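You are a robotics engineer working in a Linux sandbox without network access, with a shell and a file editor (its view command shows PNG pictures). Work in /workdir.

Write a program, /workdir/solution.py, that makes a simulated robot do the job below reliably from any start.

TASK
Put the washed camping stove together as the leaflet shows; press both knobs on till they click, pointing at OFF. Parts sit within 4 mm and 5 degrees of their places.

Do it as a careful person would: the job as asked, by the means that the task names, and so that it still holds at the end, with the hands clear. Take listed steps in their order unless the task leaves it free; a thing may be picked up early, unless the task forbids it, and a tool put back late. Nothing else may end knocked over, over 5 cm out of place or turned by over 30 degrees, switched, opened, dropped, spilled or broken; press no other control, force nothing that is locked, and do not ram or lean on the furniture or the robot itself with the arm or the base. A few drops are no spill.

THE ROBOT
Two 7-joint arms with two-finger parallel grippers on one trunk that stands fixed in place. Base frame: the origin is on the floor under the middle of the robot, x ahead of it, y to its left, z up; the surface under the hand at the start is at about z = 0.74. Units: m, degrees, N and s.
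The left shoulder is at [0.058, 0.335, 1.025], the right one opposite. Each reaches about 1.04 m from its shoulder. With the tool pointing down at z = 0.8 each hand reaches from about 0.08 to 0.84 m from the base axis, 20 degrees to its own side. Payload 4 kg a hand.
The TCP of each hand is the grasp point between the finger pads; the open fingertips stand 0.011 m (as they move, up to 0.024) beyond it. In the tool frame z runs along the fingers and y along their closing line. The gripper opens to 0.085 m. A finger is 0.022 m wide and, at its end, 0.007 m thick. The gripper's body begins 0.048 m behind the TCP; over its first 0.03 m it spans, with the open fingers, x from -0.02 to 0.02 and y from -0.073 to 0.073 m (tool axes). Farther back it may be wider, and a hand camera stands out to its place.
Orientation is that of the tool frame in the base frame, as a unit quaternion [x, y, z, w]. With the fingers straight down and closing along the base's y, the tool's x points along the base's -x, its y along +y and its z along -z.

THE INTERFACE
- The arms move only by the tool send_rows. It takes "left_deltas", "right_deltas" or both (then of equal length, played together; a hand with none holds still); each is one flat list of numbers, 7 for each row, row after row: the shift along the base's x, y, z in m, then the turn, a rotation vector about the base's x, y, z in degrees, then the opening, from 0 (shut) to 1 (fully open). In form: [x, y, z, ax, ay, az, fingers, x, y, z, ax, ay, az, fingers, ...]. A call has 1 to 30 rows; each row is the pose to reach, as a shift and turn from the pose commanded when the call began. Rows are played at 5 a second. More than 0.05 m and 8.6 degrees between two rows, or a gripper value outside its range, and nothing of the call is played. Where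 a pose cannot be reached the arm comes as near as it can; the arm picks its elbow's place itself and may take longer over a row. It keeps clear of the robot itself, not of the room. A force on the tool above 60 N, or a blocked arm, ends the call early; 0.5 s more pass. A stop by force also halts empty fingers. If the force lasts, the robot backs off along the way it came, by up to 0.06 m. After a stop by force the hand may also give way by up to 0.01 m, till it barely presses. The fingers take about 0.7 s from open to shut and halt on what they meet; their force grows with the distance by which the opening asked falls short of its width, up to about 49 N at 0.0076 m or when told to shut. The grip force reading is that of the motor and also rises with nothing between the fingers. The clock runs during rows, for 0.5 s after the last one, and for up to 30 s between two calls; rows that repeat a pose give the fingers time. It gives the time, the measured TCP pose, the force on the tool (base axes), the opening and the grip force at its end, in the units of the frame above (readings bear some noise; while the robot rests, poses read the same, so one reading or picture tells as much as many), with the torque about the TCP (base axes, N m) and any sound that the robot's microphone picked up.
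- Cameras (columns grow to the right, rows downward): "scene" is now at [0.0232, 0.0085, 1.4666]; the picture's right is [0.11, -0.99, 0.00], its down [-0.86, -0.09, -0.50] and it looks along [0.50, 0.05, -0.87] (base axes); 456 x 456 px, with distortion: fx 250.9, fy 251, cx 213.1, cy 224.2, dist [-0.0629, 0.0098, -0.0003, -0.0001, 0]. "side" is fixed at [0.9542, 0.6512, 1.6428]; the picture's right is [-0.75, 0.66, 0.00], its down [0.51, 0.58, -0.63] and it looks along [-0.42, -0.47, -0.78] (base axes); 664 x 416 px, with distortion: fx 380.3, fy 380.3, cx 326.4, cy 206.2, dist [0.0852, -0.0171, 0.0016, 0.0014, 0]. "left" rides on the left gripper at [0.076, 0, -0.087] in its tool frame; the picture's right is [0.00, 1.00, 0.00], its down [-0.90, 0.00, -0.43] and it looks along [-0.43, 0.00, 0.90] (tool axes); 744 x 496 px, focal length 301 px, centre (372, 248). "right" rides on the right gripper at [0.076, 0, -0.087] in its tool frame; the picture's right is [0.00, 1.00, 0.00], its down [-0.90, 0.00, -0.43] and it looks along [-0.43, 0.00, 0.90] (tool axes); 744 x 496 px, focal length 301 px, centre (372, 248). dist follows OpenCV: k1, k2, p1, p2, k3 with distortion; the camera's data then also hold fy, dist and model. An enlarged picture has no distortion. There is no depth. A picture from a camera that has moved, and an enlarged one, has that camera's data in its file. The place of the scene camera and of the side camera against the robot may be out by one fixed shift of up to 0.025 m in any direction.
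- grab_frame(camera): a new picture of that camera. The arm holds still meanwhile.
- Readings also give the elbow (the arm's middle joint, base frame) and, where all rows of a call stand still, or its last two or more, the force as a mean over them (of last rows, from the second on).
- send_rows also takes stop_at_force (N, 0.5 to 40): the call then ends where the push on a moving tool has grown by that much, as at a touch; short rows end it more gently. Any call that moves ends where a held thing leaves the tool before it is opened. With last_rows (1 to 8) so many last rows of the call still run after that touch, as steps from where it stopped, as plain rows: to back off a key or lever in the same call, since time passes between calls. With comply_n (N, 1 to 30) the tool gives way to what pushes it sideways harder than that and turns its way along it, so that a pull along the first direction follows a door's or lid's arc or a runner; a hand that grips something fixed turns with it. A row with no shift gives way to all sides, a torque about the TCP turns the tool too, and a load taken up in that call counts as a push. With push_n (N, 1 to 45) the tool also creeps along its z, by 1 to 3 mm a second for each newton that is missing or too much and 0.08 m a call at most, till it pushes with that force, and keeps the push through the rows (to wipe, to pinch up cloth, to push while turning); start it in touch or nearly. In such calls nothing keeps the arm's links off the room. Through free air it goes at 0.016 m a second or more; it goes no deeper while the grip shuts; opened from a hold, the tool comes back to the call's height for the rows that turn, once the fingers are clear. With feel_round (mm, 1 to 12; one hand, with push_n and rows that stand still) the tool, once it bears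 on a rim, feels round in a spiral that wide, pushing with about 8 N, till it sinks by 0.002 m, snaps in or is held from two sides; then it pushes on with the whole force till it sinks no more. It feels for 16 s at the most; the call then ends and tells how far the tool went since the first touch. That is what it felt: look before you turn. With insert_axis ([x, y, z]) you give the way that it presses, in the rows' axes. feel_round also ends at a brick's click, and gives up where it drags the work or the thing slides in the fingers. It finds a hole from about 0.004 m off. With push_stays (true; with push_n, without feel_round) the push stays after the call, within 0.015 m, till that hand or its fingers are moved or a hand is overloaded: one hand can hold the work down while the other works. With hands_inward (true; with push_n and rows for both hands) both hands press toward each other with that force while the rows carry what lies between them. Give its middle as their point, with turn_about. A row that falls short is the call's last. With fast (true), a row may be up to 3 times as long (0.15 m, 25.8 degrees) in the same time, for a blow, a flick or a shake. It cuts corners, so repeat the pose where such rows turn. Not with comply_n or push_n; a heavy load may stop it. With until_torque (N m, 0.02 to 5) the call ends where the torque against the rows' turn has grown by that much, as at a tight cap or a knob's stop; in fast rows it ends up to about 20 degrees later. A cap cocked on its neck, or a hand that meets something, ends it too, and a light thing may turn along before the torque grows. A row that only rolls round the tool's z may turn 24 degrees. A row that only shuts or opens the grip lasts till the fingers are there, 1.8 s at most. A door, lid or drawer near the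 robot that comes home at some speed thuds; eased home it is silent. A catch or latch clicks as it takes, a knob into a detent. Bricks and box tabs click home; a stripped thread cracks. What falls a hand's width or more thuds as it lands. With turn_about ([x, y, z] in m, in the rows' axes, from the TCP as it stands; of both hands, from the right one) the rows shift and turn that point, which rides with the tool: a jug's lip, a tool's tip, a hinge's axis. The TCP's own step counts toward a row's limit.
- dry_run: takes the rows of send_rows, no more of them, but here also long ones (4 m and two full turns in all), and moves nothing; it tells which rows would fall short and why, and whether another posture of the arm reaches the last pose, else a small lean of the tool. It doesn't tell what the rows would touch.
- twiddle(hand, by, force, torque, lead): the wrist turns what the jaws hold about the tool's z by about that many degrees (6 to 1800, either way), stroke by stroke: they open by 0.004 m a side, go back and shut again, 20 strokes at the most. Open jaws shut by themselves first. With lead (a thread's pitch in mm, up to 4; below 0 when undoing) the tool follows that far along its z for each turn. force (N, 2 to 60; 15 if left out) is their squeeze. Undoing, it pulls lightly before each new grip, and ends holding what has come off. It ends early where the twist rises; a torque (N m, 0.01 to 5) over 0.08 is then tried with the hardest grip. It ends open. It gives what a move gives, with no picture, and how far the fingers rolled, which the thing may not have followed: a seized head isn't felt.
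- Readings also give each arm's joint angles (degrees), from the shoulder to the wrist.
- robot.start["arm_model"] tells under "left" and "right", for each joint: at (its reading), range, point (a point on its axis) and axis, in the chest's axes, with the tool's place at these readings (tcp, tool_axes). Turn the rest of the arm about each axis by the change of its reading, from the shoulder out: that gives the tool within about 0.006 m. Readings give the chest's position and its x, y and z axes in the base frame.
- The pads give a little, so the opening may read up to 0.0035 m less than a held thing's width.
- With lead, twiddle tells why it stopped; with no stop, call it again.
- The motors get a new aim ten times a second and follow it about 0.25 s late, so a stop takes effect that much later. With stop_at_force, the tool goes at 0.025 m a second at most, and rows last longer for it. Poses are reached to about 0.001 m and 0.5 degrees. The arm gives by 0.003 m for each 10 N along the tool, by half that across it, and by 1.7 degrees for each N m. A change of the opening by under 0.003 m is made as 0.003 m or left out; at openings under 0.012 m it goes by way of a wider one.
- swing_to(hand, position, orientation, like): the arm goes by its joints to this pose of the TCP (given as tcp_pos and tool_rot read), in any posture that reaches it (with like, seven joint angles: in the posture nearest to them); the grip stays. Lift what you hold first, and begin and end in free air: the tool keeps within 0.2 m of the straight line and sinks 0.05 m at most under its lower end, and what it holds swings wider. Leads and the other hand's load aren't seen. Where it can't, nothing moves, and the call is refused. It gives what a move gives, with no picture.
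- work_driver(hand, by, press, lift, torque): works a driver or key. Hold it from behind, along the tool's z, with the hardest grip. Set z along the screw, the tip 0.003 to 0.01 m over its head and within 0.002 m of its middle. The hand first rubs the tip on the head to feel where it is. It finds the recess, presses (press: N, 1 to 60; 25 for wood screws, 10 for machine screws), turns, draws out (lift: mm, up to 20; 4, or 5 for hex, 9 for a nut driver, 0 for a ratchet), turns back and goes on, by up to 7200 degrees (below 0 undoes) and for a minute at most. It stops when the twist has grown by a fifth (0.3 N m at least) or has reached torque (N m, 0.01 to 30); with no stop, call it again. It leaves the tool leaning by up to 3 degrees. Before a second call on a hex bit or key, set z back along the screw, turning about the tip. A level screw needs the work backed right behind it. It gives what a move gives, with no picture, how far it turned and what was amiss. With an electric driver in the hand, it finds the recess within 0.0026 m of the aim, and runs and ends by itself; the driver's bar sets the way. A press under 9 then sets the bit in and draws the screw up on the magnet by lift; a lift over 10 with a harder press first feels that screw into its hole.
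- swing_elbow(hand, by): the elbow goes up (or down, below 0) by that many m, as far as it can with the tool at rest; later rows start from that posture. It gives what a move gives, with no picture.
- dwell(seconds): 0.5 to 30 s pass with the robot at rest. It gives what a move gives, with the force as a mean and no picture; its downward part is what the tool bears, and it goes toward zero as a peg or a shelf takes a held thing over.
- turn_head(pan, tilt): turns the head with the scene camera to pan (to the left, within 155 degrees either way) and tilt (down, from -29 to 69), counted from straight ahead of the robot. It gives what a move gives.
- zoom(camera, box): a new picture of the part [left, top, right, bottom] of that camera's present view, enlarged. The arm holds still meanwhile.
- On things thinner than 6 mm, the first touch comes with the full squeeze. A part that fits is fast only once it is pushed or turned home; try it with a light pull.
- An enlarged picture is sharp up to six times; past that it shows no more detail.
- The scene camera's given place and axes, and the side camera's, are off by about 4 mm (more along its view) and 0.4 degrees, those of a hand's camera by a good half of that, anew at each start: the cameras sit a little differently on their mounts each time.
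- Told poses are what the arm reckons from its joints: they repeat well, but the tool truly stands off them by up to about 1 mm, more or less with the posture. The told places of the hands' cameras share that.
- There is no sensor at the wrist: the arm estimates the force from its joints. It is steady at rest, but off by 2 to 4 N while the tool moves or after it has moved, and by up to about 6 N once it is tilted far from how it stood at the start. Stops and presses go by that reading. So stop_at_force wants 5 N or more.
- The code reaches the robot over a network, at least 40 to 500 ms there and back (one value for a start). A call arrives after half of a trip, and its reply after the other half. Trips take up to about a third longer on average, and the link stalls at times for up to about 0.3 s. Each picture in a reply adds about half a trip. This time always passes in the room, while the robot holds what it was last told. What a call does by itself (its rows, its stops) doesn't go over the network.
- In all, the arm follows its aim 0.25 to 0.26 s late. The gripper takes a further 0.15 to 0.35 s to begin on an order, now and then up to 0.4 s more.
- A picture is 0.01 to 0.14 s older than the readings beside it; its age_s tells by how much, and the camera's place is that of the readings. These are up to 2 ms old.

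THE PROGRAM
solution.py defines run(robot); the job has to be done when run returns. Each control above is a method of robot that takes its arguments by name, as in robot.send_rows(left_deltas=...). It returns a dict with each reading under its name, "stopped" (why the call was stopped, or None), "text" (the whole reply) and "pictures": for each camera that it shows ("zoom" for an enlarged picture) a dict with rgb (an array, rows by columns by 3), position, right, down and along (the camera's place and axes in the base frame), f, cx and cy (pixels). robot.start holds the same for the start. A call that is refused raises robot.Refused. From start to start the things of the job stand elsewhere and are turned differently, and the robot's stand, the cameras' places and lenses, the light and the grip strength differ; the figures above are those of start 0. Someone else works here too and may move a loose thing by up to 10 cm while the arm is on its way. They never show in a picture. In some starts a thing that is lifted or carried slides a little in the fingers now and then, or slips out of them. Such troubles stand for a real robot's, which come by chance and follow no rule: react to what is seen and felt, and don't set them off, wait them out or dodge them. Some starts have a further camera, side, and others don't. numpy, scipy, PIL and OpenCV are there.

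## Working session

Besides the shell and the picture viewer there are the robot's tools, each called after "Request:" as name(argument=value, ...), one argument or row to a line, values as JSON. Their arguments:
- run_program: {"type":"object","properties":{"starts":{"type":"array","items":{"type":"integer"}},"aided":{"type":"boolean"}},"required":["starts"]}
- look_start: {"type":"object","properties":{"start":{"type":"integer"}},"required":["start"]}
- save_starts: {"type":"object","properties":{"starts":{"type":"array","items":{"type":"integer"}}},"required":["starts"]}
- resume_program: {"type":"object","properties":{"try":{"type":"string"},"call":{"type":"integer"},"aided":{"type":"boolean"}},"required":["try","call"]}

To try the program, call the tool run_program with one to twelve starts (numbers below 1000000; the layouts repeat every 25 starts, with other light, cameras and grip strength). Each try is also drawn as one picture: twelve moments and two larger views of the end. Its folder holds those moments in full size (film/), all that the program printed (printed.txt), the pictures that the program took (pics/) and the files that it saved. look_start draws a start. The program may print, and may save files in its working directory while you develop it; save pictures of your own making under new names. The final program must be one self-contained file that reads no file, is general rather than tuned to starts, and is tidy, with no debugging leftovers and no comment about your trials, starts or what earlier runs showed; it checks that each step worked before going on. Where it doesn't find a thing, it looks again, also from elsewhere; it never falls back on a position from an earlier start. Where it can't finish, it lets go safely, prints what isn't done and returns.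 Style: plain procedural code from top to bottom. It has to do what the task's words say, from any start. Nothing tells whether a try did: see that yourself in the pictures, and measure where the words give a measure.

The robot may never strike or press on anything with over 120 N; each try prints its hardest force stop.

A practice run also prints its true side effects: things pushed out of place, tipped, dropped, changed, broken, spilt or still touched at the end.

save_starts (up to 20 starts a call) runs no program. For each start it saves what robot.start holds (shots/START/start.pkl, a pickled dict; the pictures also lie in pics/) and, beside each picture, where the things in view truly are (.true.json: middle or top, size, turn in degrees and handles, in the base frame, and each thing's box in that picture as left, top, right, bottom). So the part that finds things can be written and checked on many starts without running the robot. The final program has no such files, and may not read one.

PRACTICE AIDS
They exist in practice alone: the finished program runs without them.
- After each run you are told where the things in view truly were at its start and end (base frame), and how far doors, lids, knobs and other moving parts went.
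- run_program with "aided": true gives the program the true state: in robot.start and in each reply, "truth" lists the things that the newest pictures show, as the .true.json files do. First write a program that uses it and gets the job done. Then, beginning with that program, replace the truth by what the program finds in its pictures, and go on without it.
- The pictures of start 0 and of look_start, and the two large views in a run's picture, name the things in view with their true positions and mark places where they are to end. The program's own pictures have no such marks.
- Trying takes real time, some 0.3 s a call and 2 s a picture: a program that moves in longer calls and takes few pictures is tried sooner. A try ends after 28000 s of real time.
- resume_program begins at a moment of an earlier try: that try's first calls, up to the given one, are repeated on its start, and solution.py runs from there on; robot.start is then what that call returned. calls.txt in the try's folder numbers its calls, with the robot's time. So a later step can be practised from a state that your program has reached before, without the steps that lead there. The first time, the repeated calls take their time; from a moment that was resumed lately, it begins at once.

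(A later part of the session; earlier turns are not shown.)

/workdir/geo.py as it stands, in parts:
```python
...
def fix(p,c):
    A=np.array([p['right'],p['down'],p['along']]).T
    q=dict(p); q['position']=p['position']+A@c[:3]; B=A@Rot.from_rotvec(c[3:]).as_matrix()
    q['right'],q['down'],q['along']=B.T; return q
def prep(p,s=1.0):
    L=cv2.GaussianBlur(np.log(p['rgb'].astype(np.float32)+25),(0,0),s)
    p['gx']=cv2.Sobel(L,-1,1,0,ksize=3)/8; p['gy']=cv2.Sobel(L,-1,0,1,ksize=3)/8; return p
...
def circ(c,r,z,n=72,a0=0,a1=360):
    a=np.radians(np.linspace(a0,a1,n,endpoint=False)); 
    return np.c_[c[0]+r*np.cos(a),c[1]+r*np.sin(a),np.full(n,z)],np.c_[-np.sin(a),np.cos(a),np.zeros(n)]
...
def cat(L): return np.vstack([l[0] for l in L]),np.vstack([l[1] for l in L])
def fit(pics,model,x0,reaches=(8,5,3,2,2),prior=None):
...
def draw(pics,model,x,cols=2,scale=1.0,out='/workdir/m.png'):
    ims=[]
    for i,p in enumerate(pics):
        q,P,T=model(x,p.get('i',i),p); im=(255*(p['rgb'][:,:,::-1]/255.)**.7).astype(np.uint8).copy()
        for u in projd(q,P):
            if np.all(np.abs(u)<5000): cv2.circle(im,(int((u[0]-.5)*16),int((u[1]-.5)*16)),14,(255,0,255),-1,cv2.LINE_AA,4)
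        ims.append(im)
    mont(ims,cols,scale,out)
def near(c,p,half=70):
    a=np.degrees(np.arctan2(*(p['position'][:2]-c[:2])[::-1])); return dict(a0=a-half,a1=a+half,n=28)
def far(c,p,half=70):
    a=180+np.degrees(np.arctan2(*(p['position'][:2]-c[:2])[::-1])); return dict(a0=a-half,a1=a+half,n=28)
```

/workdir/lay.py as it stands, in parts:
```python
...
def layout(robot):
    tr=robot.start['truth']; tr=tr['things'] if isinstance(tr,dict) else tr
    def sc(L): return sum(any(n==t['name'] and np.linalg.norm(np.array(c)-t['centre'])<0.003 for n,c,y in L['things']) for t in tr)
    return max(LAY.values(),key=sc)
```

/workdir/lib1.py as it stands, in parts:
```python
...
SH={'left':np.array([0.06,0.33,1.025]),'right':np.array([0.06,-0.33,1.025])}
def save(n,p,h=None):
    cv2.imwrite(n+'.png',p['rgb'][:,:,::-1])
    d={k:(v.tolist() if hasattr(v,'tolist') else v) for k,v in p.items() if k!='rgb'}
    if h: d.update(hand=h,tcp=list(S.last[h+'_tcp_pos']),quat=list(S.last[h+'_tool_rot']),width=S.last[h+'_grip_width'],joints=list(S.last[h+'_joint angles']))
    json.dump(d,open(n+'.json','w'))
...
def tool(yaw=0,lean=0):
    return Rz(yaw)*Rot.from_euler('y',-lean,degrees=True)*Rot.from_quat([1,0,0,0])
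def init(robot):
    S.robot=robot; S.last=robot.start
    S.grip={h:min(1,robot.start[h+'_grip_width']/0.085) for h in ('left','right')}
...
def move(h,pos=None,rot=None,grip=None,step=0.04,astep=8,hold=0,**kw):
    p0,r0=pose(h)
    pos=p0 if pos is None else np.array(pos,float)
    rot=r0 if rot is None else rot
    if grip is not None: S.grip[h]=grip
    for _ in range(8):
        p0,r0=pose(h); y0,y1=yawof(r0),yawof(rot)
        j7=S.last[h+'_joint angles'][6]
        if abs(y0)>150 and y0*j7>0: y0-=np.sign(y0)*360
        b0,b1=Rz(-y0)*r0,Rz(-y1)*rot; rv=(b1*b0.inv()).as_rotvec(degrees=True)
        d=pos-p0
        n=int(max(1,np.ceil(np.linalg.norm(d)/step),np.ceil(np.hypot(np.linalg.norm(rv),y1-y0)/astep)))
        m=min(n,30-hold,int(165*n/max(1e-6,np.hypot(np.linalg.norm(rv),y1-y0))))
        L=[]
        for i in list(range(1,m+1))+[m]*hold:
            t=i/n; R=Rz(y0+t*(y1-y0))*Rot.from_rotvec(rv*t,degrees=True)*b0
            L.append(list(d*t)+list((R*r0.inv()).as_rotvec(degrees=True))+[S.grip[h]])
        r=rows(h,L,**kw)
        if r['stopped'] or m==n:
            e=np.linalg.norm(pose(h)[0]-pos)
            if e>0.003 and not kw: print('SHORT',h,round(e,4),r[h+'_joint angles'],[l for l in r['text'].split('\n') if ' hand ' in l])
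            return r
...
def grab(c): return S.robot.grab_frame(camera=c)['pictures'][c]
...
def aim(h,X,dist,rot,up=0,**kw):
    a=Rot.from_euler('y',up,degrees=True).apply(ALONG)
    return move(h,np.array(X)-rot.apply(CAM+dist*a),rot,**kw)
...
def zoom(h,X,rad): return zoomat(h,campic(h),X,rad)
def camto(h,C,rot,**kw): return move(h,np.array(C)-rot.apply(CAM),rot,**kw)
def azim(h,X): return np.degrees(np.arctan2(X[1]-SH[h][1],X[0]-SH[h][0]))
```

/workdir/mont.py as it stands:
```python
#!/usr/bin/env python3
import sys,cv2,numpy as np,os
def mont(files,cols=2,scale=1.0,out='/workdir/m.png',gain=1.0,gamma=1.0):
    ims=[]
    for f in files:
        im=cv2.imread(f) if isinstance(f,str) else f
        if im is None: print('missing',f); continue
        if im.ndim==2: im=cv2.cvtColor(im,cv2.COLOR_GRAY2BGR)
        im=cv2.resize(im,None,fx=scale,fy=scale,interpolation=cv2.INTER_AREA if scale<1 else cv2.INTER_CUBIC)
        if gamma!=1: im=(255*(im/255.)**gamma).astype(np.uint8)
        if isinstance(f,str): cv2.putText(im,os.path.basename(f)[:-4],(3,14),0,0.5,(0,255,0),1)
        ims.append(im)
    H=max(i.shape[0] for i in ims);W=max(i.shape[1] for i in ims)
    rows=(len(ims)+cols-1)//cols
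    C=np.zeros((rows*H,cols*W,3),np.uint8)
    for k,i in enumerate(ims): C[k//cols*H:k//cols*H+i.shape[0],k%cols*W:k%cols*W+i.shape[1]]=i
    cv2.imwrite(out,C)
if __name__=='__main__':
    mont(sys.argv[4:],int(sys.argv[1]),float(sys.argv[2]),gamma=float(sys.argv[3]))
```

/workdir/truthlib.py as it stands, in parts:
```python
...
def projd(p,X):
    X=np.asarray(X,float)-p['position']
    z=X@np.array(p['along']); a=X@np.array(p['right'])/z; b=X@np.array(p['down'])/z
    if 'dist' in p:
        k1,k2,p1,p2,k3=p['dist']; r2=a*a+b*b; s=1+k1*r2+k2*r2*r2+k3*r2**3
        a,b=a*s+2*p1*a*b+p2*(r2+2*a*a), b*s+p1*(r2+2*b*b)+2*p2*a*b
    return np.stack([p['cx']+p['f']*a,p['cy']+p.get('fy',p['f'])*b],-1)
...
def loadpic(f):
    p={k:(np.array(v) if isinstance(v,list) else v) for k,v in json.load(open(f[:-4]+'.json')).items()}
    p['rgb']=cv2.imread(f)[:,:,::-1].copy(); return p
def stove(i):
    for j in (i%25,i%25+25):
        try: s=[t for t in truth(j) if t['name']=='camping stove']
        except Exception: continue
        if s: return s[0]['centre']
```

View /workdir/m.png

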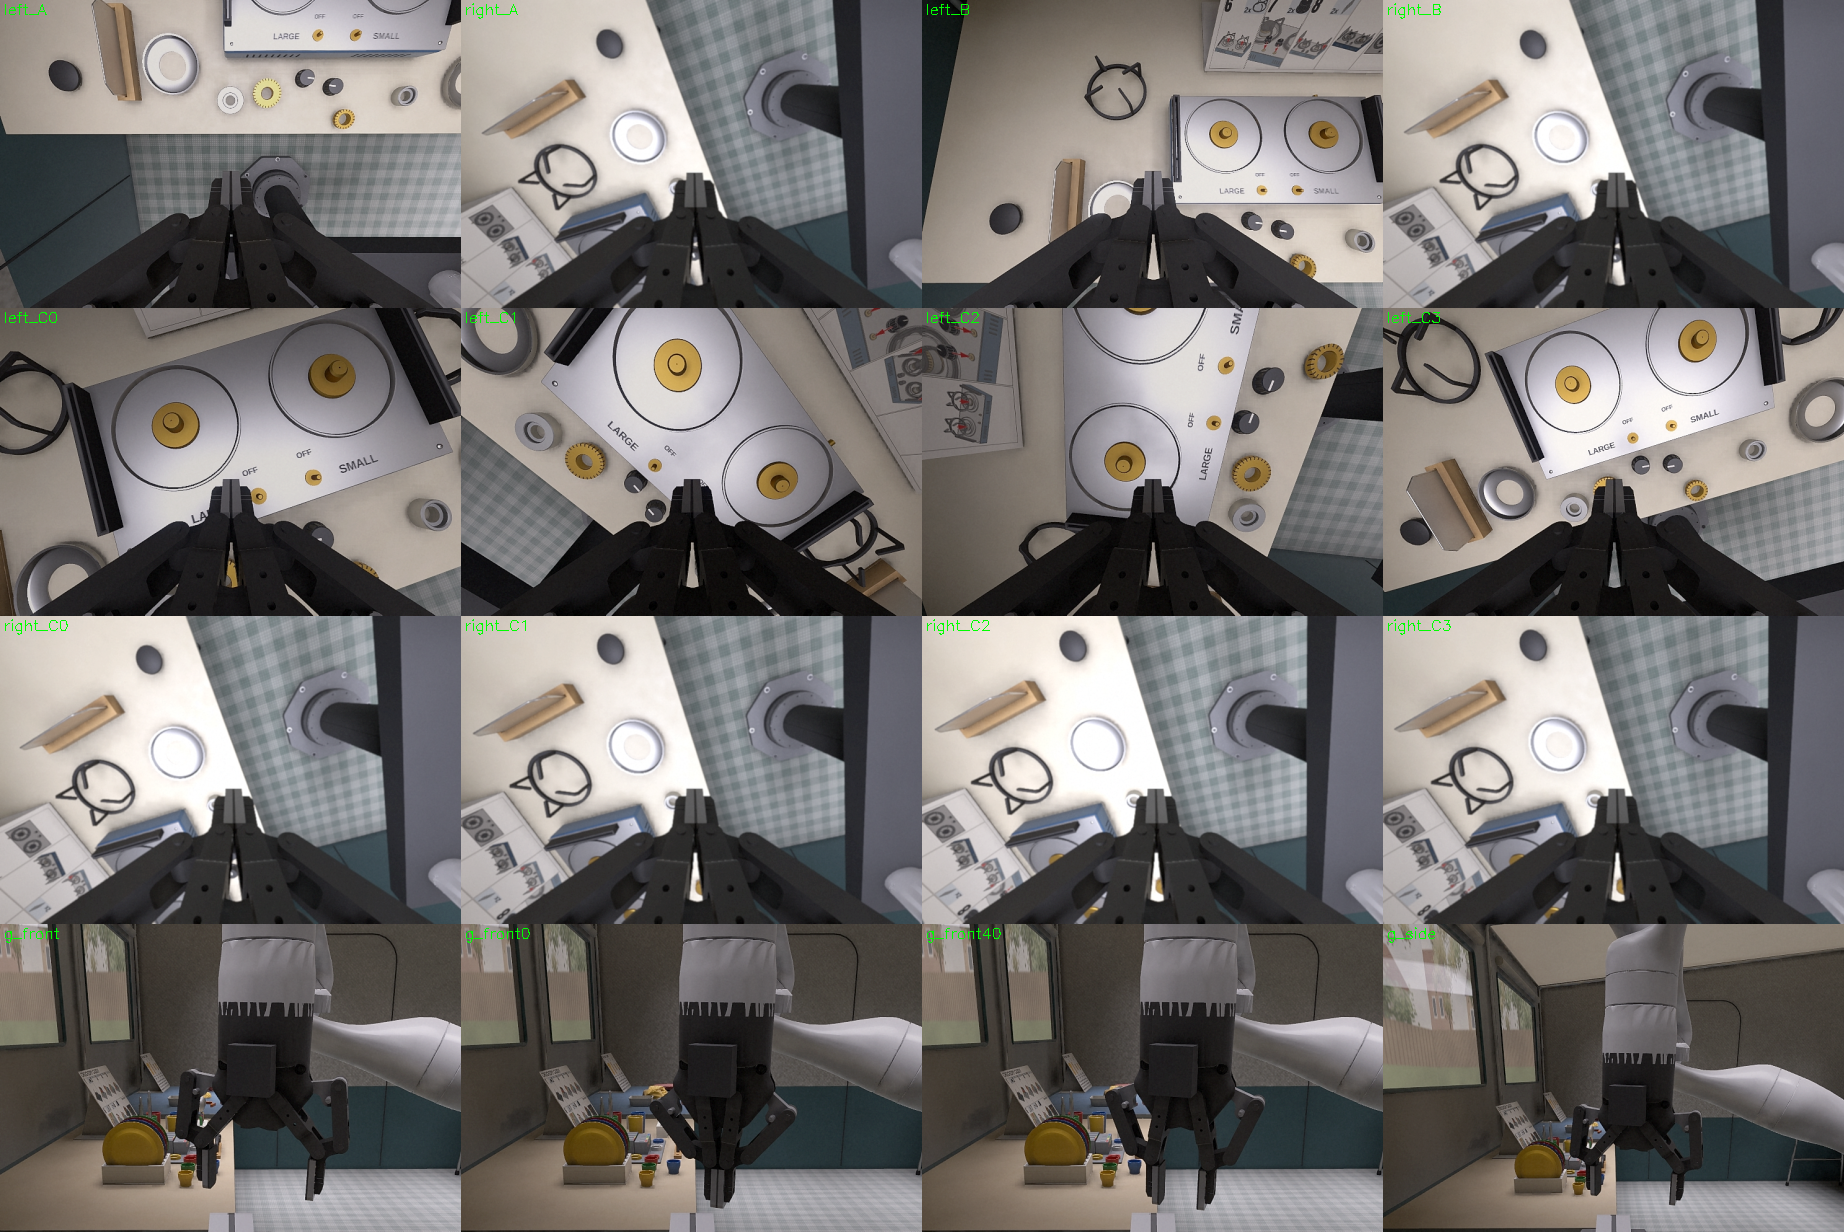

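```bash
cd /workdir; sed -i "s/j7=S.last\[h+'_joint angles'\]\[6\]/j7=-S.last[h+'_joint angles'][6]*S.robot.start['arm_model'][h]['axis'][6][2]/" lib1.py
cat lib1.py lay.py > solution.py; cat >> solution.py <<'E'
def run(robot):
    init(robot); L=layout(robot); C=np.array(L['stove']); M=np.array([C[0]+0.016,C[1],0.80])
    for h,s in (('left',1),('right',-1)):
        move(h,[0.42,0.36*s,1.06],tool(0,10),grip=0)
    for h,s in (('left',1),('right',-1)):
        camto(h,[0.56,0.28*s,1.16],tool(0,10),hold=1); save(f'{h}_A',grab(h),h)
        camto(h,[0.68,0.33*s,1.14],tool(0,35),hold=1); save(f'{h}_B',grab(h),h)
        for i,(dy,lean,d,up) in enumerate([(0,32,0.21,8),(65,8,0.23,12),(-65,8,0.23,12),(0,12,0.30,20)]):
            r=aim(h,M+[-0.03,0.04*s,0],d,tool(azim(h,M)+dy,lean),up,hold=1)
            save(f'{h}_C{i}',grab(h),h)
            for k in (1,-1):
                try: save(f'{h}_C{i}j{(1-k)//2}',zoom(h,M+[0,0.095*k,0],0.035),h)
                except Exception as e: print(e)
        if abs(C[0]-0.658)<0.002 and abs(C[1]-.05)<.01:
          for j,(n,c,y) in enumerate(L['things']+[('slot',M+[0,0.187*s,0.01],0),('spindle',M+[-.103,0.032*s,0.0],0)]):
            if (c[1]-C[1])*s<0: continue
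            rad={'drip':.07,'pan':.09,'wind':.10,'stove':.025,'slot':.09,'spindle':.02}.get(n.split()[0],.036)
            for i,(dy,lean,d,up) in enumerate([(0,15,0.24,10),(75,0,0.27,-2),(-75,0,0.27,-2)]):
                X=np.array(c); far=np.hypot(*(X-SH[h])[:2])>0.66
                if far and i: lean=12;dy*=.7;up=-6;d=.30
                aim(h,X,d,tool(azim(h,X)+dy,lean+10*far*(i==0)),up,hold=1)
                save(f'{h}_{n.replace(" ","")}_{i}',zoom(h,X,rad),h)
        move(h,[0.42,0.40*s,1.06],tool(0,10))
    if abs(C[0]-0.658)<0.002 and abs(C[1]-.05)<.01:
      move('left',[0.45,0.3,1.06],tool(0,0))
      move('right',[0.5,-0.15,1.06],tool(0,0),grip=1)
      move('left',[0.5,0.10,1.05],tool(-90,0)); move('left',[0.5,0.10,1.05],tool(-90,60))
      move('left',[0.5,0.10,1.08],tool(-90,100),hold=2)
      save('g_side',zoom('left',[0.5,-0.15,1.14],0.14),'right')
      move('right',rot=tool(-90,0),hold=2); save('g_front',zoom('left',[0.5,-0.15,1.11],0.11),'right')
      move('right',grip=0.4,hold=4); save('g_front40',zoom('left',[0.5,-0.15,1.11],0.11),'right')
      move('right',grip=0.0,hold=4); save('g_front0',zoom('left',[0.5,-0.15,1.11],0.11),'right')
E
```

```text
(no output)
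```

Request:
run_program(
  starts=[0,1,15],
  aided=true,
)

```text
start 0: the program ran to its end; ended at 300 s after 166 calls; force stops 0; side effects: none; picture: runs/008_start0/film.png
truly, at the start (base frame, m): drip ring middle [0.552, 0.363, 0.747], turned -95.0 degrees; large burner body middle [0.404, 0.31, 0.75], turned 148.0 degrees; large flame ring middle [0.458, 0.156, 0.748], turned -81.0 degrees; large burner cap middle [0.461, 0.53, 0.747], turned -128.0 degrees; pan support middle [0.717, 0.344, 0.768], turned -176.0 degrees; wind shield middle [0.75, 0.474, 0.786], turned -82.0 degrees; drip ring middle [0.498, -0.318, 0.747], turned -3.0 degrees; small burner body middle [0.479, -0.119, 0.75], turned -24.0 degrees; small flame ring middle [0.412, -0.05, 0.748], turned -4.0 degrees; small burner cap middle [0.539, -0.437, 0.747], turned 28.0 degrees; pan support middle [0.695, -0.25, 0.768], turned -70.0 degrees; wind shield middle [0.792, -0.402, 0.786], turned -112.0 degrees; stove knob middle [0.444, 0.078, 0.75], turned -54.0 degrees; stove knob middle [0.492, 0.005, 0.75], turned -142.0 degrees; camping stove middle [0.658, 0.05, 0.781], turned -90.0 degrees; shield stand middle [0.75, 0.474, 0.755], turned -82.0 degrees
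truly, at the end (base frame, m): drip ring middle [0.552, 0.363, 0.747], turned -95.0 degrees; large burner body middle [0.404, 0.31, 0.75], turned 148.0 degrees; large flame ring middle [0.458, 0.156, 0.748], turned -81.0 degrees; large burner cap middle [0.461, 0.53, 0.747], turned -128.0 degrees; pan support middle [0.717, 0.344, 0.768], turned -176.0 degrees; wind shield middle [0.75, 0.474, 0.786], turned -82.0 degrees; drip ring middle [0.498, -0.318, 0.747], turned -3.0 degrees; small burner body middle [0.479, -0.119, 0.75], turned -24.0 degrees; small flame ring middle [0.412, -0.05, 0.748], turned -4.0 degrees; small burner cap middle [0.539, -0.437, 0.747], turned 28.0 degrees; pan support middle [0.695, -0.25, 0.768], turned -70.0 degrees; wind shield middle [0.792, -0.402, 0.786], turned -112.0 degrees; stove knob middle [0.444, 0.078, 0.75], turned -54.0 degrees; stove knob middle [0.492, 0.005, 0.75], turned -142.0 degrees; camping stove middle [0.658, 0.05, 0.781], turned -90.0 degrees
SHORT right 0.0169 [-8.4, 71.2, -48.8, 3.3, 38.0, 96.7, 43.7] ['right hand out of reach, approached as far as the arm can: row 7 (row 7: joint 4 at its end (1 is at the shoulder); short by 0.017 m and 7.0 degrees)']
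SHORT right 0.0201 [-4.9, 70.9, -34.8, 1.1, 39.9, 96.5, -23.2] ['right hand out of reach, approached as far as the arm can: row 10 (row 10: joint 4 at its end (1 is at the shoulder); short by 0.005 m and 7.0 degrees)']

start 1: the program ran to its end; ended at 50 s after 46 calls; force stops 0; side effects: none; picture: runs/008_start1/film.png
truly, at the start (base frame, m): drip ring middle [0.632, 0.402, 0.747], turned -89.0 degrees; large burner body middle [0.563, 0.283, 0.75], turned -87.0 degrees; large flame ring middle [0.577, 0.206, 0.748], turned -94.0 degrees; large burner cap middle [0.613, 0.625, 0.747], turned -128.0 degrees; pan support middle [0.891, 0.411, 0.768], turned -10.0 degrees; wind shield middle [0.648, 0.493, 0.786], turned -90.0 degrees; drip ring middle [0.602, -0.218, 0.747], turned -77.0 degrees; small burner body middle [0.571, -0.082, 0.75], turned -50.0 degrees; small flame ring middle [0.524, 0.038, 0.748], turned 106.0 degrees; small burner cap middle [0.574, -0.387, 0.747], turned -180.0 degrees; pan support middle [0.795, -0.2, 0.768], turned -70.0 degrees; wind shield middle [0.749, -0.334, 0.786], turned -83.0 degrees; stove knob middle [0.607, 0.129, 0.75], turned 173.0 degrees; stove knob middle [0.59, 0.069, 0.75], turned -8.0 degrees; shield stand middle [0.749, -0.334, 0.755], turned -83.0 degrees; camping stove middle [0.758, 0.1, 0.781], turned -90.0 degrees
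truly, at the end (base frame, m): drip ring middle [0.632, 0.402, 0.747], turned -89.0 degrees; large burner body middle [0.563, 0.283, 0.75], turned -87.0 degrees; large flame ring middle [0.577, 0.206, 0.748], turned -94.0 degrees; large burner cap middle [0.613, 0.625, 0.747], turned -128.0 degrees; pan support middle [0.891, 0.411, 0.768], turned -10.0 degrees; wind shield middle [0.648, 0.493, 0.786], turned -90.0 degrees; drip ring middle [0.602, -0.218, 0.747], turned -77.0 degrees; small burner body middle [0.571, -0.082, 0.75], turned -50.0 degrees; small flame ring middle [0.524, 0.038, 0.748], turned 106.0 degrees; small burner cap middle [0.574, -0.387, 0.747], turned -180.0 degrees; pan support middle [0.795, -0.2, 0.768], turned -70.0 degrees; wind shield middle [0.749, -0.334, 0.786], turned -83.0 degrees; stove knob middle [0.607, 0.129, 0.75], turned 173.0 degrees; stove knob middle [0.59, 0.069, 0.75], turned -8.0 degrees; shield stand middle [0.648, 0.493, 0.755], turned -90.0 degrees
SHORT right 0.0215 [22.1, 74.1, -27.5, 2.4, 15.2, 95.0, 53.4] ['right hand out of reach, approached as far as the arm can: row 7 (row 7: joint 4 at its end (1 is at the shoulder); short by 0.005 m and 3.0 degrees)']
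SHORT right 0.0271 [32.0, 72.9, -6.5, 2.2, 10.6, 94.5, -20.4] ['right hand out of reach, approached as far as the arm can: row 10 (row 10: joint 4 at its end (1 is at the shoulder); short by 0.006 m and 8.0 degrees)']

start 15: the program ran to its end; ended at 60 s after 46 calls; force stops 0; side effects: none; picture: runs/008_start15/film.png
truly, at the start (base frame, m): drip ring middle [0.725, 0.412, 0.747], turned 180.0 degrees; large burner body middle [0.553, 0.345, 0.75], turned -105.0 degrees; large flame ring middle [0.521, 0.234, 0.748], turned -151.0 degrees; large burner cap middle [0.522, 0.585, 0.747], turned 64.0 degrees; pan support middle [0.963, 0.395, 0.768], turned -20.0 degrees; wind shield middle [0.666, 0.544, 0.786], turned -80.0 degrees; drip ring middle [0.546, -0.192, 0.747], turned -79.0 degrees; small burner body middle [0.529, -0.306, 0.75], turned -7.0 degrees; small flame ring middle [0.522, -0.047, 0.748], turned 108.0 degrees; small burner cap middle [0.673, -0.429, 0.747], turned 77.0 degrees; pan support middle [0.745, -0.2, 0.768], turned -70.0 degrees; wind shield middle [0.747, -0.356, 0.786], turned -93.0 degrees; stove knob middle [0.542, 0.133, 0.75], turned -39.0 degrees; stove knob middle [0.529, 0.057, 0.75], turned -56.0 degrees; camping stove middle [0.708, 0.1, 0.781], turned -90.0 degrees; shield stand middle [0.666, 0.544, 0.755], turned -80.0 degrees
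truly, at the end (base frame, m): drip ring middle [0.725, 0.412, 0.747], turned 180.0 degrees; large burner body middle [0.553, 0.345, 0.75], turned -105.0 degrees; large flame ring middle [0.521, 0.234, 0.748], turned -151.0 degrees; large burner cap middle [0.522, 0.585, 0.747], turned 64.0 degrees; pan support middle [0.963, 0.395, 0.768], turned -20.0 degrees; wind shield middle [0.666, 0.544, 0.786], turned -80.0 degrees; drip ring middle [0.546, -0.192, 0.747], turned -79.0 degrees; small burner body middle [0.529, -0.306, 0.75], turned -7.0 degrees; small flame ring middle [0.522, -0.047, 0.748], turned 108.0 degrees; small burner cap middle [0.673, -0.429, 0.747], turned 77.0 degrees; pan support middle [0.745, -0.2, 0.768], turned -70.0 degrees; wind shield middle [0.747, -0.356, 0.786], turned -93.0 degrees; stove knob middle [0.542, 0.133, 0.75], turned -39.0 degrees; stove knob middle [0.529, 0.057, 0.75], turned -56.0 degrees; shield stand middle [0.666, 0.544, 0.755], turned -80.0 degrees; shield stand middle [0.747, -0.356, 0.755], turned -93.0 degrees
SHORT right 0.0043 [24.6, 73.1, -23.9, 1.7, 14.5, 101.5, 66.7] ['right hand out of reach, approached as far as the arm can: row 9 (row 9: joint 4 at its end (1 is at the shoulder); short by 0.005 m and 4.0 degrees)']
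SHORT right 0.0036 [37.5, 72.1, 3.7, 2.4, 3.8, 101.7, -63.4] ['right hand out of reach, approached as far as the arm can: row 16 (row 16: joint 4 at its end (1 is at the shoulder); short by 0.004 m and 4.0 degrees)']
```

```bash
cd /workdir/runs/; ls; grep -c SHORT */printed.txt | tail -3
```

```text
003_start0
004_start0
005_start0
006_start0
007_start1
008_start0
008_start1
008_start15
008_start0/printed.txt:2
008_start1/printed.txt:2
008_start15/printed.txt:2
```

```bash
cd /workdir; cat > g2.py <<'E'
from geo import *
import glob,sys
for s in (0,1,15):
  for h in ('left','right'):
    A=[]
    for f in sorted(glob.glob(f'runs/008_start{s}/{h}_*.png')):
        p=loadpic(f); R=Rot.from_quat(p['quat']).inv()
        A.append(np.r_[R.apply(p['position']-p['tcp'])*1000,R.apply(p['along'])*1000,R.apply(p['right'])*1000])
    A=np.array(A); print(s,h,len(A),A.mean(0).round(2),A.std(0).round(2))
E
python3 g2.py; cd runs/008_start0; ../../mont.py 2 1 0.7 g_side.png g_front.png g_front40.png g_front0.png
```

```text
0 left 41 [  75.53   -0.57  -86.67 -430.49   -0.21  902.6     0.57 1000.      0.51] [0.49 0.47 0.26 1.06 1.27 0.51 1.25 0.04 1.03]
0 right 41 [  75.53    0.1   -86.49 -430.09   -0.54  902.79   -0.07 1000.01    0.58] [0.21 0.25 0.28 1.12 1.02 0.53 1.25 0.04 0.86]
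1 left 14 [  75.05   -0.54  -86.69 -429.19   -0.35  903.21   -0.82 1000.      0.  ] [0.42 0.43 0.3  0.77 1.03 0.39 0.84 0.03 1.28]
1 right 14 [  75.45    0.17  -86.51 -429.67    0.58  902.98   -0.73 1000.01   -0.99] [0.33 0.23 0.32 1.11 0.81 0.51 0.66 0.02 0.83]
15 left 14 [  75.76    0.81  -86.48 -429.94    0.56  902.86    1.37 1000.     -0.02] [0.74 0.34 0.24 0.61 0.96 0.27 1.16 0.03 1.37]
15 right 14 [  75.78    0.02  -86.14 -430.24    0.46  902.7     0.25 1000.01   -0.36] [0.34 0.08 0.38 1.04 0.77 0.5  0.66 0.04 0.66]
```

View /workdir/m.png

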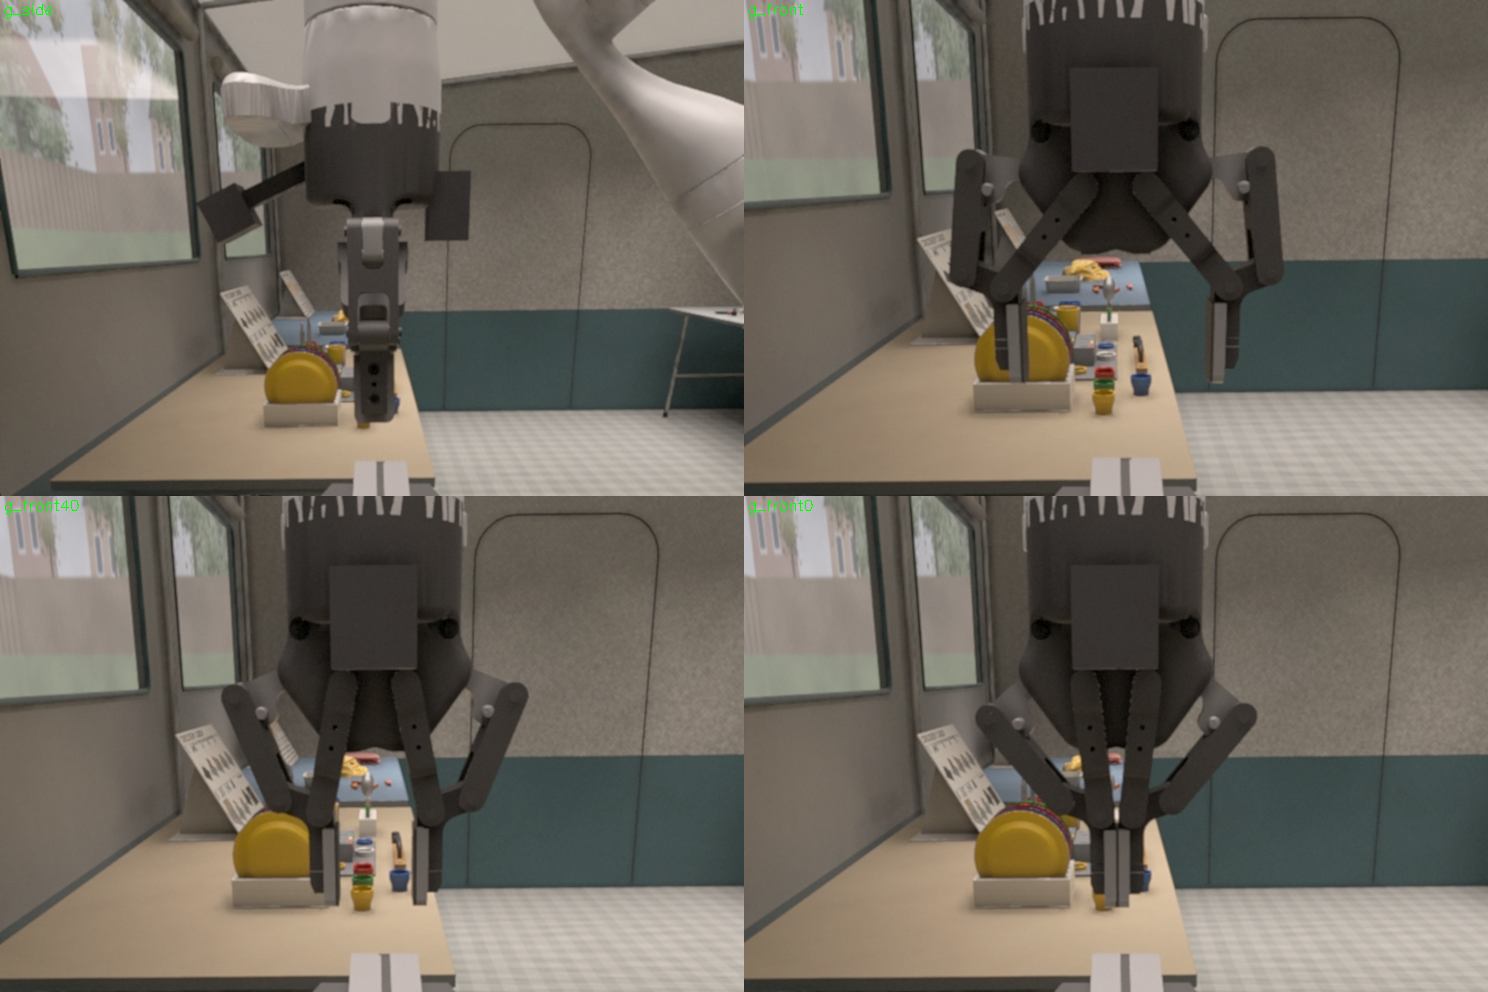

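```bash
cd /workdir; cat > g3.py <<'E'
from geo import *
import glob,sys,os
def brass(p):
    I=cv2.GaussianBlur(p['rgb'].astype(np.float32),(0,0),1.5)+10
    m=((I[...,0]-I[...,2])/I[...,0]>.42).astype(np.uint8)
    n,l,st,c=cv2.connectedComponentsWithStats(m); k=1+st[1:,4].argmax(); return c[k]+.5
out={}
for s in (0,1,15):
  for h in ('left','right'):
    C=np.array(stove(s)); pics=[];ks=[];vs=[]
    for i in range(4):
        for k in range(2):
            f=f'runs/008_start{s}/{h}_C{i}j{k}.png'
            if os.path.exists(f):
                p=loadpic(f); u=projd(p,[C[0]+.016,C[1]+.095*(1-2*k),.802])
                if abs(u[1]-248)<90 and abs(u[0]-372)<150: p['i']=len(pics);pics.append(prep(p));ks.append(1-2*k);vs.append(i)
    cen=[brass(p) for p in pics]
    def jet(x,k): return np.array([x[6]-k*x[10]*np.sin(x[9]),x[7]+k*x[10]*np.cos(x[9]),x[8]])
    x0=np.r_[np.zeros(6),C[0]+.016,C[1],.802,0,.095]
    r=least_squares(lambda x:np.r_[np.concatenate([(projd(fix(p,x[:6]),jet(x,k))-c)/3 for p,k,c in zip(pics,ks,cen)]),x[:6]/.004,(x[8]-.802)/.001,(x[10]-.095)/.0005],x0)
    x0=np.r_[r.x,.0254,.008,.013,np.zeros(12)]
    def model(x,i,p):
        q=fix(p,x[:6]); q['position']=q['position']+x[14+3*vs[i]:17+3*vs[i]]; j=jet(x,ks[i])
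        return (q,)+cat([circ(j,x[11],j[2]),circ(j,x[12],j[2]+x[13],48)])
    x=fit(pics,model,x0,(8,6,4,3,2,2),lambda y:y[14:]*1e3)
    print(s,h,len(pics),'cam',(x[:3]*1e3).round(2),np.degrees(x[3:6]).round(2),'mid',((x[6:8]-C[:2])*1e3).round(2),'z',x[8].round(4),'yaw',np.degrees(x[9]).round(2),(x[10:14]*1e3).round(2),'off',(x[14:]*1e3).round(1))
    out[s,h]=x
pickle.dump(out,open('cal.pkl','wb'))
draw(pics,model,x,3,.7)
E
python3 g3.py
```

```text
median abs res 0.23877859566567716
0 left 7 cam [-2.02  1.39 -7.  ] [-0.06 -0.05  0.47] mid [16.45  0.47] z 0.8031 yaw -0.1 [95.17 25.57  8.08 13.07] off [-0.2 -0.8  0.2 -0.   0.1 -0.1  0.2  0.1 -0.2  0.  -0.   0. ]
median abs res 0.12536019893869366
0 right 6 cam [ 0.03  1.6  -0.45] [-0.12 -0.04 -0.25] mid [15.55 -0.63] z 0.8021 yaw 0.27 [93.84 25.55  8.06 13.04] off [ 0.1 -0.1 -0.1 -0.   0.1  0.3  0.   0.  -0.1 -0.1 -0.  -0.1]
median abs res 0.10842559524020956
1 left 7 cam [-0.33  0.25 -2.53] [-0.04 -0.    0.1 ] mid [15.89  0.84] z 0.8025 yaw 0.03 [94.99 25.47  8.01 12.99] off [ 0.   0.1  0.   0.   0.1  0.   0.1  0.  -0.  -0.1 -0.2 -0. ]
median abs res 0.13355692267890618
1 right 6 cam [-2.11 -1.12  0.24] [-0.04  0.01 -0.24] mid [16.35 -0.26] z 0.8014 yaw 0.02 [94.9  25.51  8.07 13.02] off [-0.1  0.2  0.1  0.1 -0.  -0.1  0.1 -0.   0.  -0.  -0.1 -0.1]
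median abs res 0.14020471354248087
15 left 7 cam [ 0.13 -2.18 -2.79] [-0.14  0.26 -0.06] mid [16.22 -1.85] z 0.802 yaw 0.03 [95.3  25.56  8.03 13.01] off [ 0.   0.1 -0.1 -0.  -0.1  2.6 -0.1 -0.1 -0.   0.1  0.1  0. ]
median abs res 0.12058988338293375
15 right 6 cam [-0.35 -3.61 -0.89] [0.3  0.24 0.15] mid [16.22 -1.98] z 0.801 yaw 0.09 [93.92 25.54  8.03 12.93] off [-0.  -0.   0.1  0.2 -0.   0.1  0.1 -0.1 -0.2 -0.3  0.2 -0. ]
```

```bash
cd /workdir; cat > g4.py <<'E'
from geo import *
import sys
CAL=pickle.load(open('cal.pkl','rb'))
def L(h,n,idx=(0,1,2)):
    out=[]
    for i in idx:
        p=prep(fix(loadpic(f'runs/008_start0/{h}_{n}_{i}.png'),CAL[0,h][:6]));p['i']=len(out);out.append(p)
    return out
def rings(pics,c,R,name,reaches=(8,5,3,2,2),dofit=True):
    # R: list of (r,z,vis)
    x0=np.r_[c,np.zeros(3*len(pics)),np.array([r[:2] for r in R]).ravel()/1000]; o=2+3*len(pics)
    def model(x,i,p):
        q=dict(p); q['position']=p['position']+x[2+3*i:5+3*i]
        return (q,)+cat([circ(x[:2],x[o+2*k],.74+x[o+1+2*k],**({} if r[2]=='a' else near(x0,p,60) if r[2]=='n' else far(x0,p,60))) for k,r in enumerate(R)])
    x=x0
    if dofit:
        # centre only first
        idx=list(range(o))
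        def m2(y,i,p): z=x0.copy(); z[:o]=y; return model(z,i,p)
        y=fit(pics,m2,x0[:o],(10,6,4),lambda y:y[2:]*2e3); x=x0.copy(); x[:o]=y
        x=fit(pics,model,x,(4,3,2,2),lambda y:np.r_[y[2:o]*1e3,(y[o:]-x0[o:])*300,(y[o+1]-x0[o+1])*1e5])
    print(name,x[:2],(x[2:o]*1e3).round(1)); print((x[o:].reshape(-1,2)*1e3).round(2).tolist())
    draw(pics,model,x,3,.8,f'/workdir/o_{name}.png'); return x
if __name__=='__main__':
    rings(L('left','dripring'),[.552,.363],[(56,14,'a'),(52.5,14,'a'),(27.5,2,'a'),(54,0,'n'),(50,2,'f')],'drip')
    rings(L('left','largeburnerbody'),[.404,.31],[(27.2,20,'a'),(15.7,20,'a'),(10.5,15,'f'),(28,0,'n'),(14.7,15,'f'),(10.5,0,'f')],'bodyL')
    rings(L('left','largeflamering'),[.458,.156],[(29,16,'a'),(12.8,16,'a'),(29,4,'n'),(12,0,'f')],'flameL')
    rings(L('left','largeburnercap'),[.461,.53],[(30,12,'a'),(30,4,'n')],'capL')
    rings(L('left','stoveknob'),[.444,.078],[(12.5,21,'a'),(16,0,'n'),(16,3,'n')],'knob')
    rings(L('right','smallburnerbody'),[.479,-.119],[(19.2,20,'a'),(15.7,20,'a'),(10.5,15,'f'),(20,0,'n'),(14.7,15,'f'),(10.5,0,'f')],'bodyS')
    rings(L('right','smallflamering'),[.412,-.05],[(21,16,'a'),(12.8,16,'a'),(21,4,'n'),(12,0,'f')],'flameS')
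    rings(L('right','smallburnercap'),[.539,-.437],[(22,12,'a'),(22,4,'n')],'capS')
    mont([f'o_{n}.png' for n in 'drip bodyL flameL capL knob'.split()],1,1)
E
python3 g4.py
```

```text
median abs res 0.3397177411911798
median abs res 0.15407095294648343
drip [0.5527 0.3639] [ 0.1 -0.   0.1 -0.3  0.8 -0.1  0.1 -0.2 -0.4]
[[57.0, 14.0], [53.53, 13.36], [27.88, 0.9], [55.04, -2.6], [50.55, 2.61]]
median abs res 1.1057110257064977
median abs res 0.1451496116751798
bodyL [0.4043 0.3109] [-0.1 -0.1  0.   0.2  0.   0.1 -0.1  0.1 -0. ]
[[27.12, 20.0], [15.91, 19.91], [10.39, 13.58], [28.12, 1.33], [15.1, 13.39], [11.05, -0.15]]
median abs res 0.3385839501009116
median abs res 0.2230138035379241
flameL [0.4589 0.1572] [-0.1 -0.3 -0.1 -0.1  0.   0.2  0.2  0.2  0. ]
[[29.07, 16.0], [12.88, 16.1], [27.86, 0.74], [11.97, 0.34]]
median abs res 0.241437418290829
median abs res 0.21360134129278663
capL [0.4619 0.5315] [ 0.1 -0.1  0.2 -0.2  0.5 -0.2  0.1 -0.2 -0.3]
[[30.06, 12.0], [29.64, 2.87]]
median abs res 0.9377642190144542
median abs res 0.2202809429827539
knob [0.4445 0.0779] [ -0.3  -0.9 -20.4   0.   -0.    0.3   1.1   0.3  -0.1]
[[12.89, 21.0], [14.18, -3.46], [14.01, -0.13]]
median abs res 1.0151049247484358
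median abs res 0.14595216144077483
bodyS [ 0.4788 -0.1185] [ 0.1 -0.1  0.  -0.3 -0.2  0.5  0.1  0.7 -0.1]
[[18.98, 20.0], [15.84, 19.95], [10.34, 13.59], [20.41, 2.36], [14.99, 13.42], [10.96, -0.15]]
median abs res 0.34068765049863714
median abs res 0.17921960045333662
flameS [ 0.4118 -0.0495] [ 0.2  0.   0.1 -0.  -0.5  0.2 -0.2  0.7 -0. ]
[[20.96, 16.0], [12.83, 16.02], [20.7, 3.09], [11.9, 0.18]]
median abs res 0.26975326137045386
median abs res 0.16418568409049156
capS [ 0.5389 -0.4368] [ 0.  -0.2  0.1 -0.3  0.1  0.   0.3  0.1 -0. ]
[[21.93, 12.0], [21.83, 5.79]]
```

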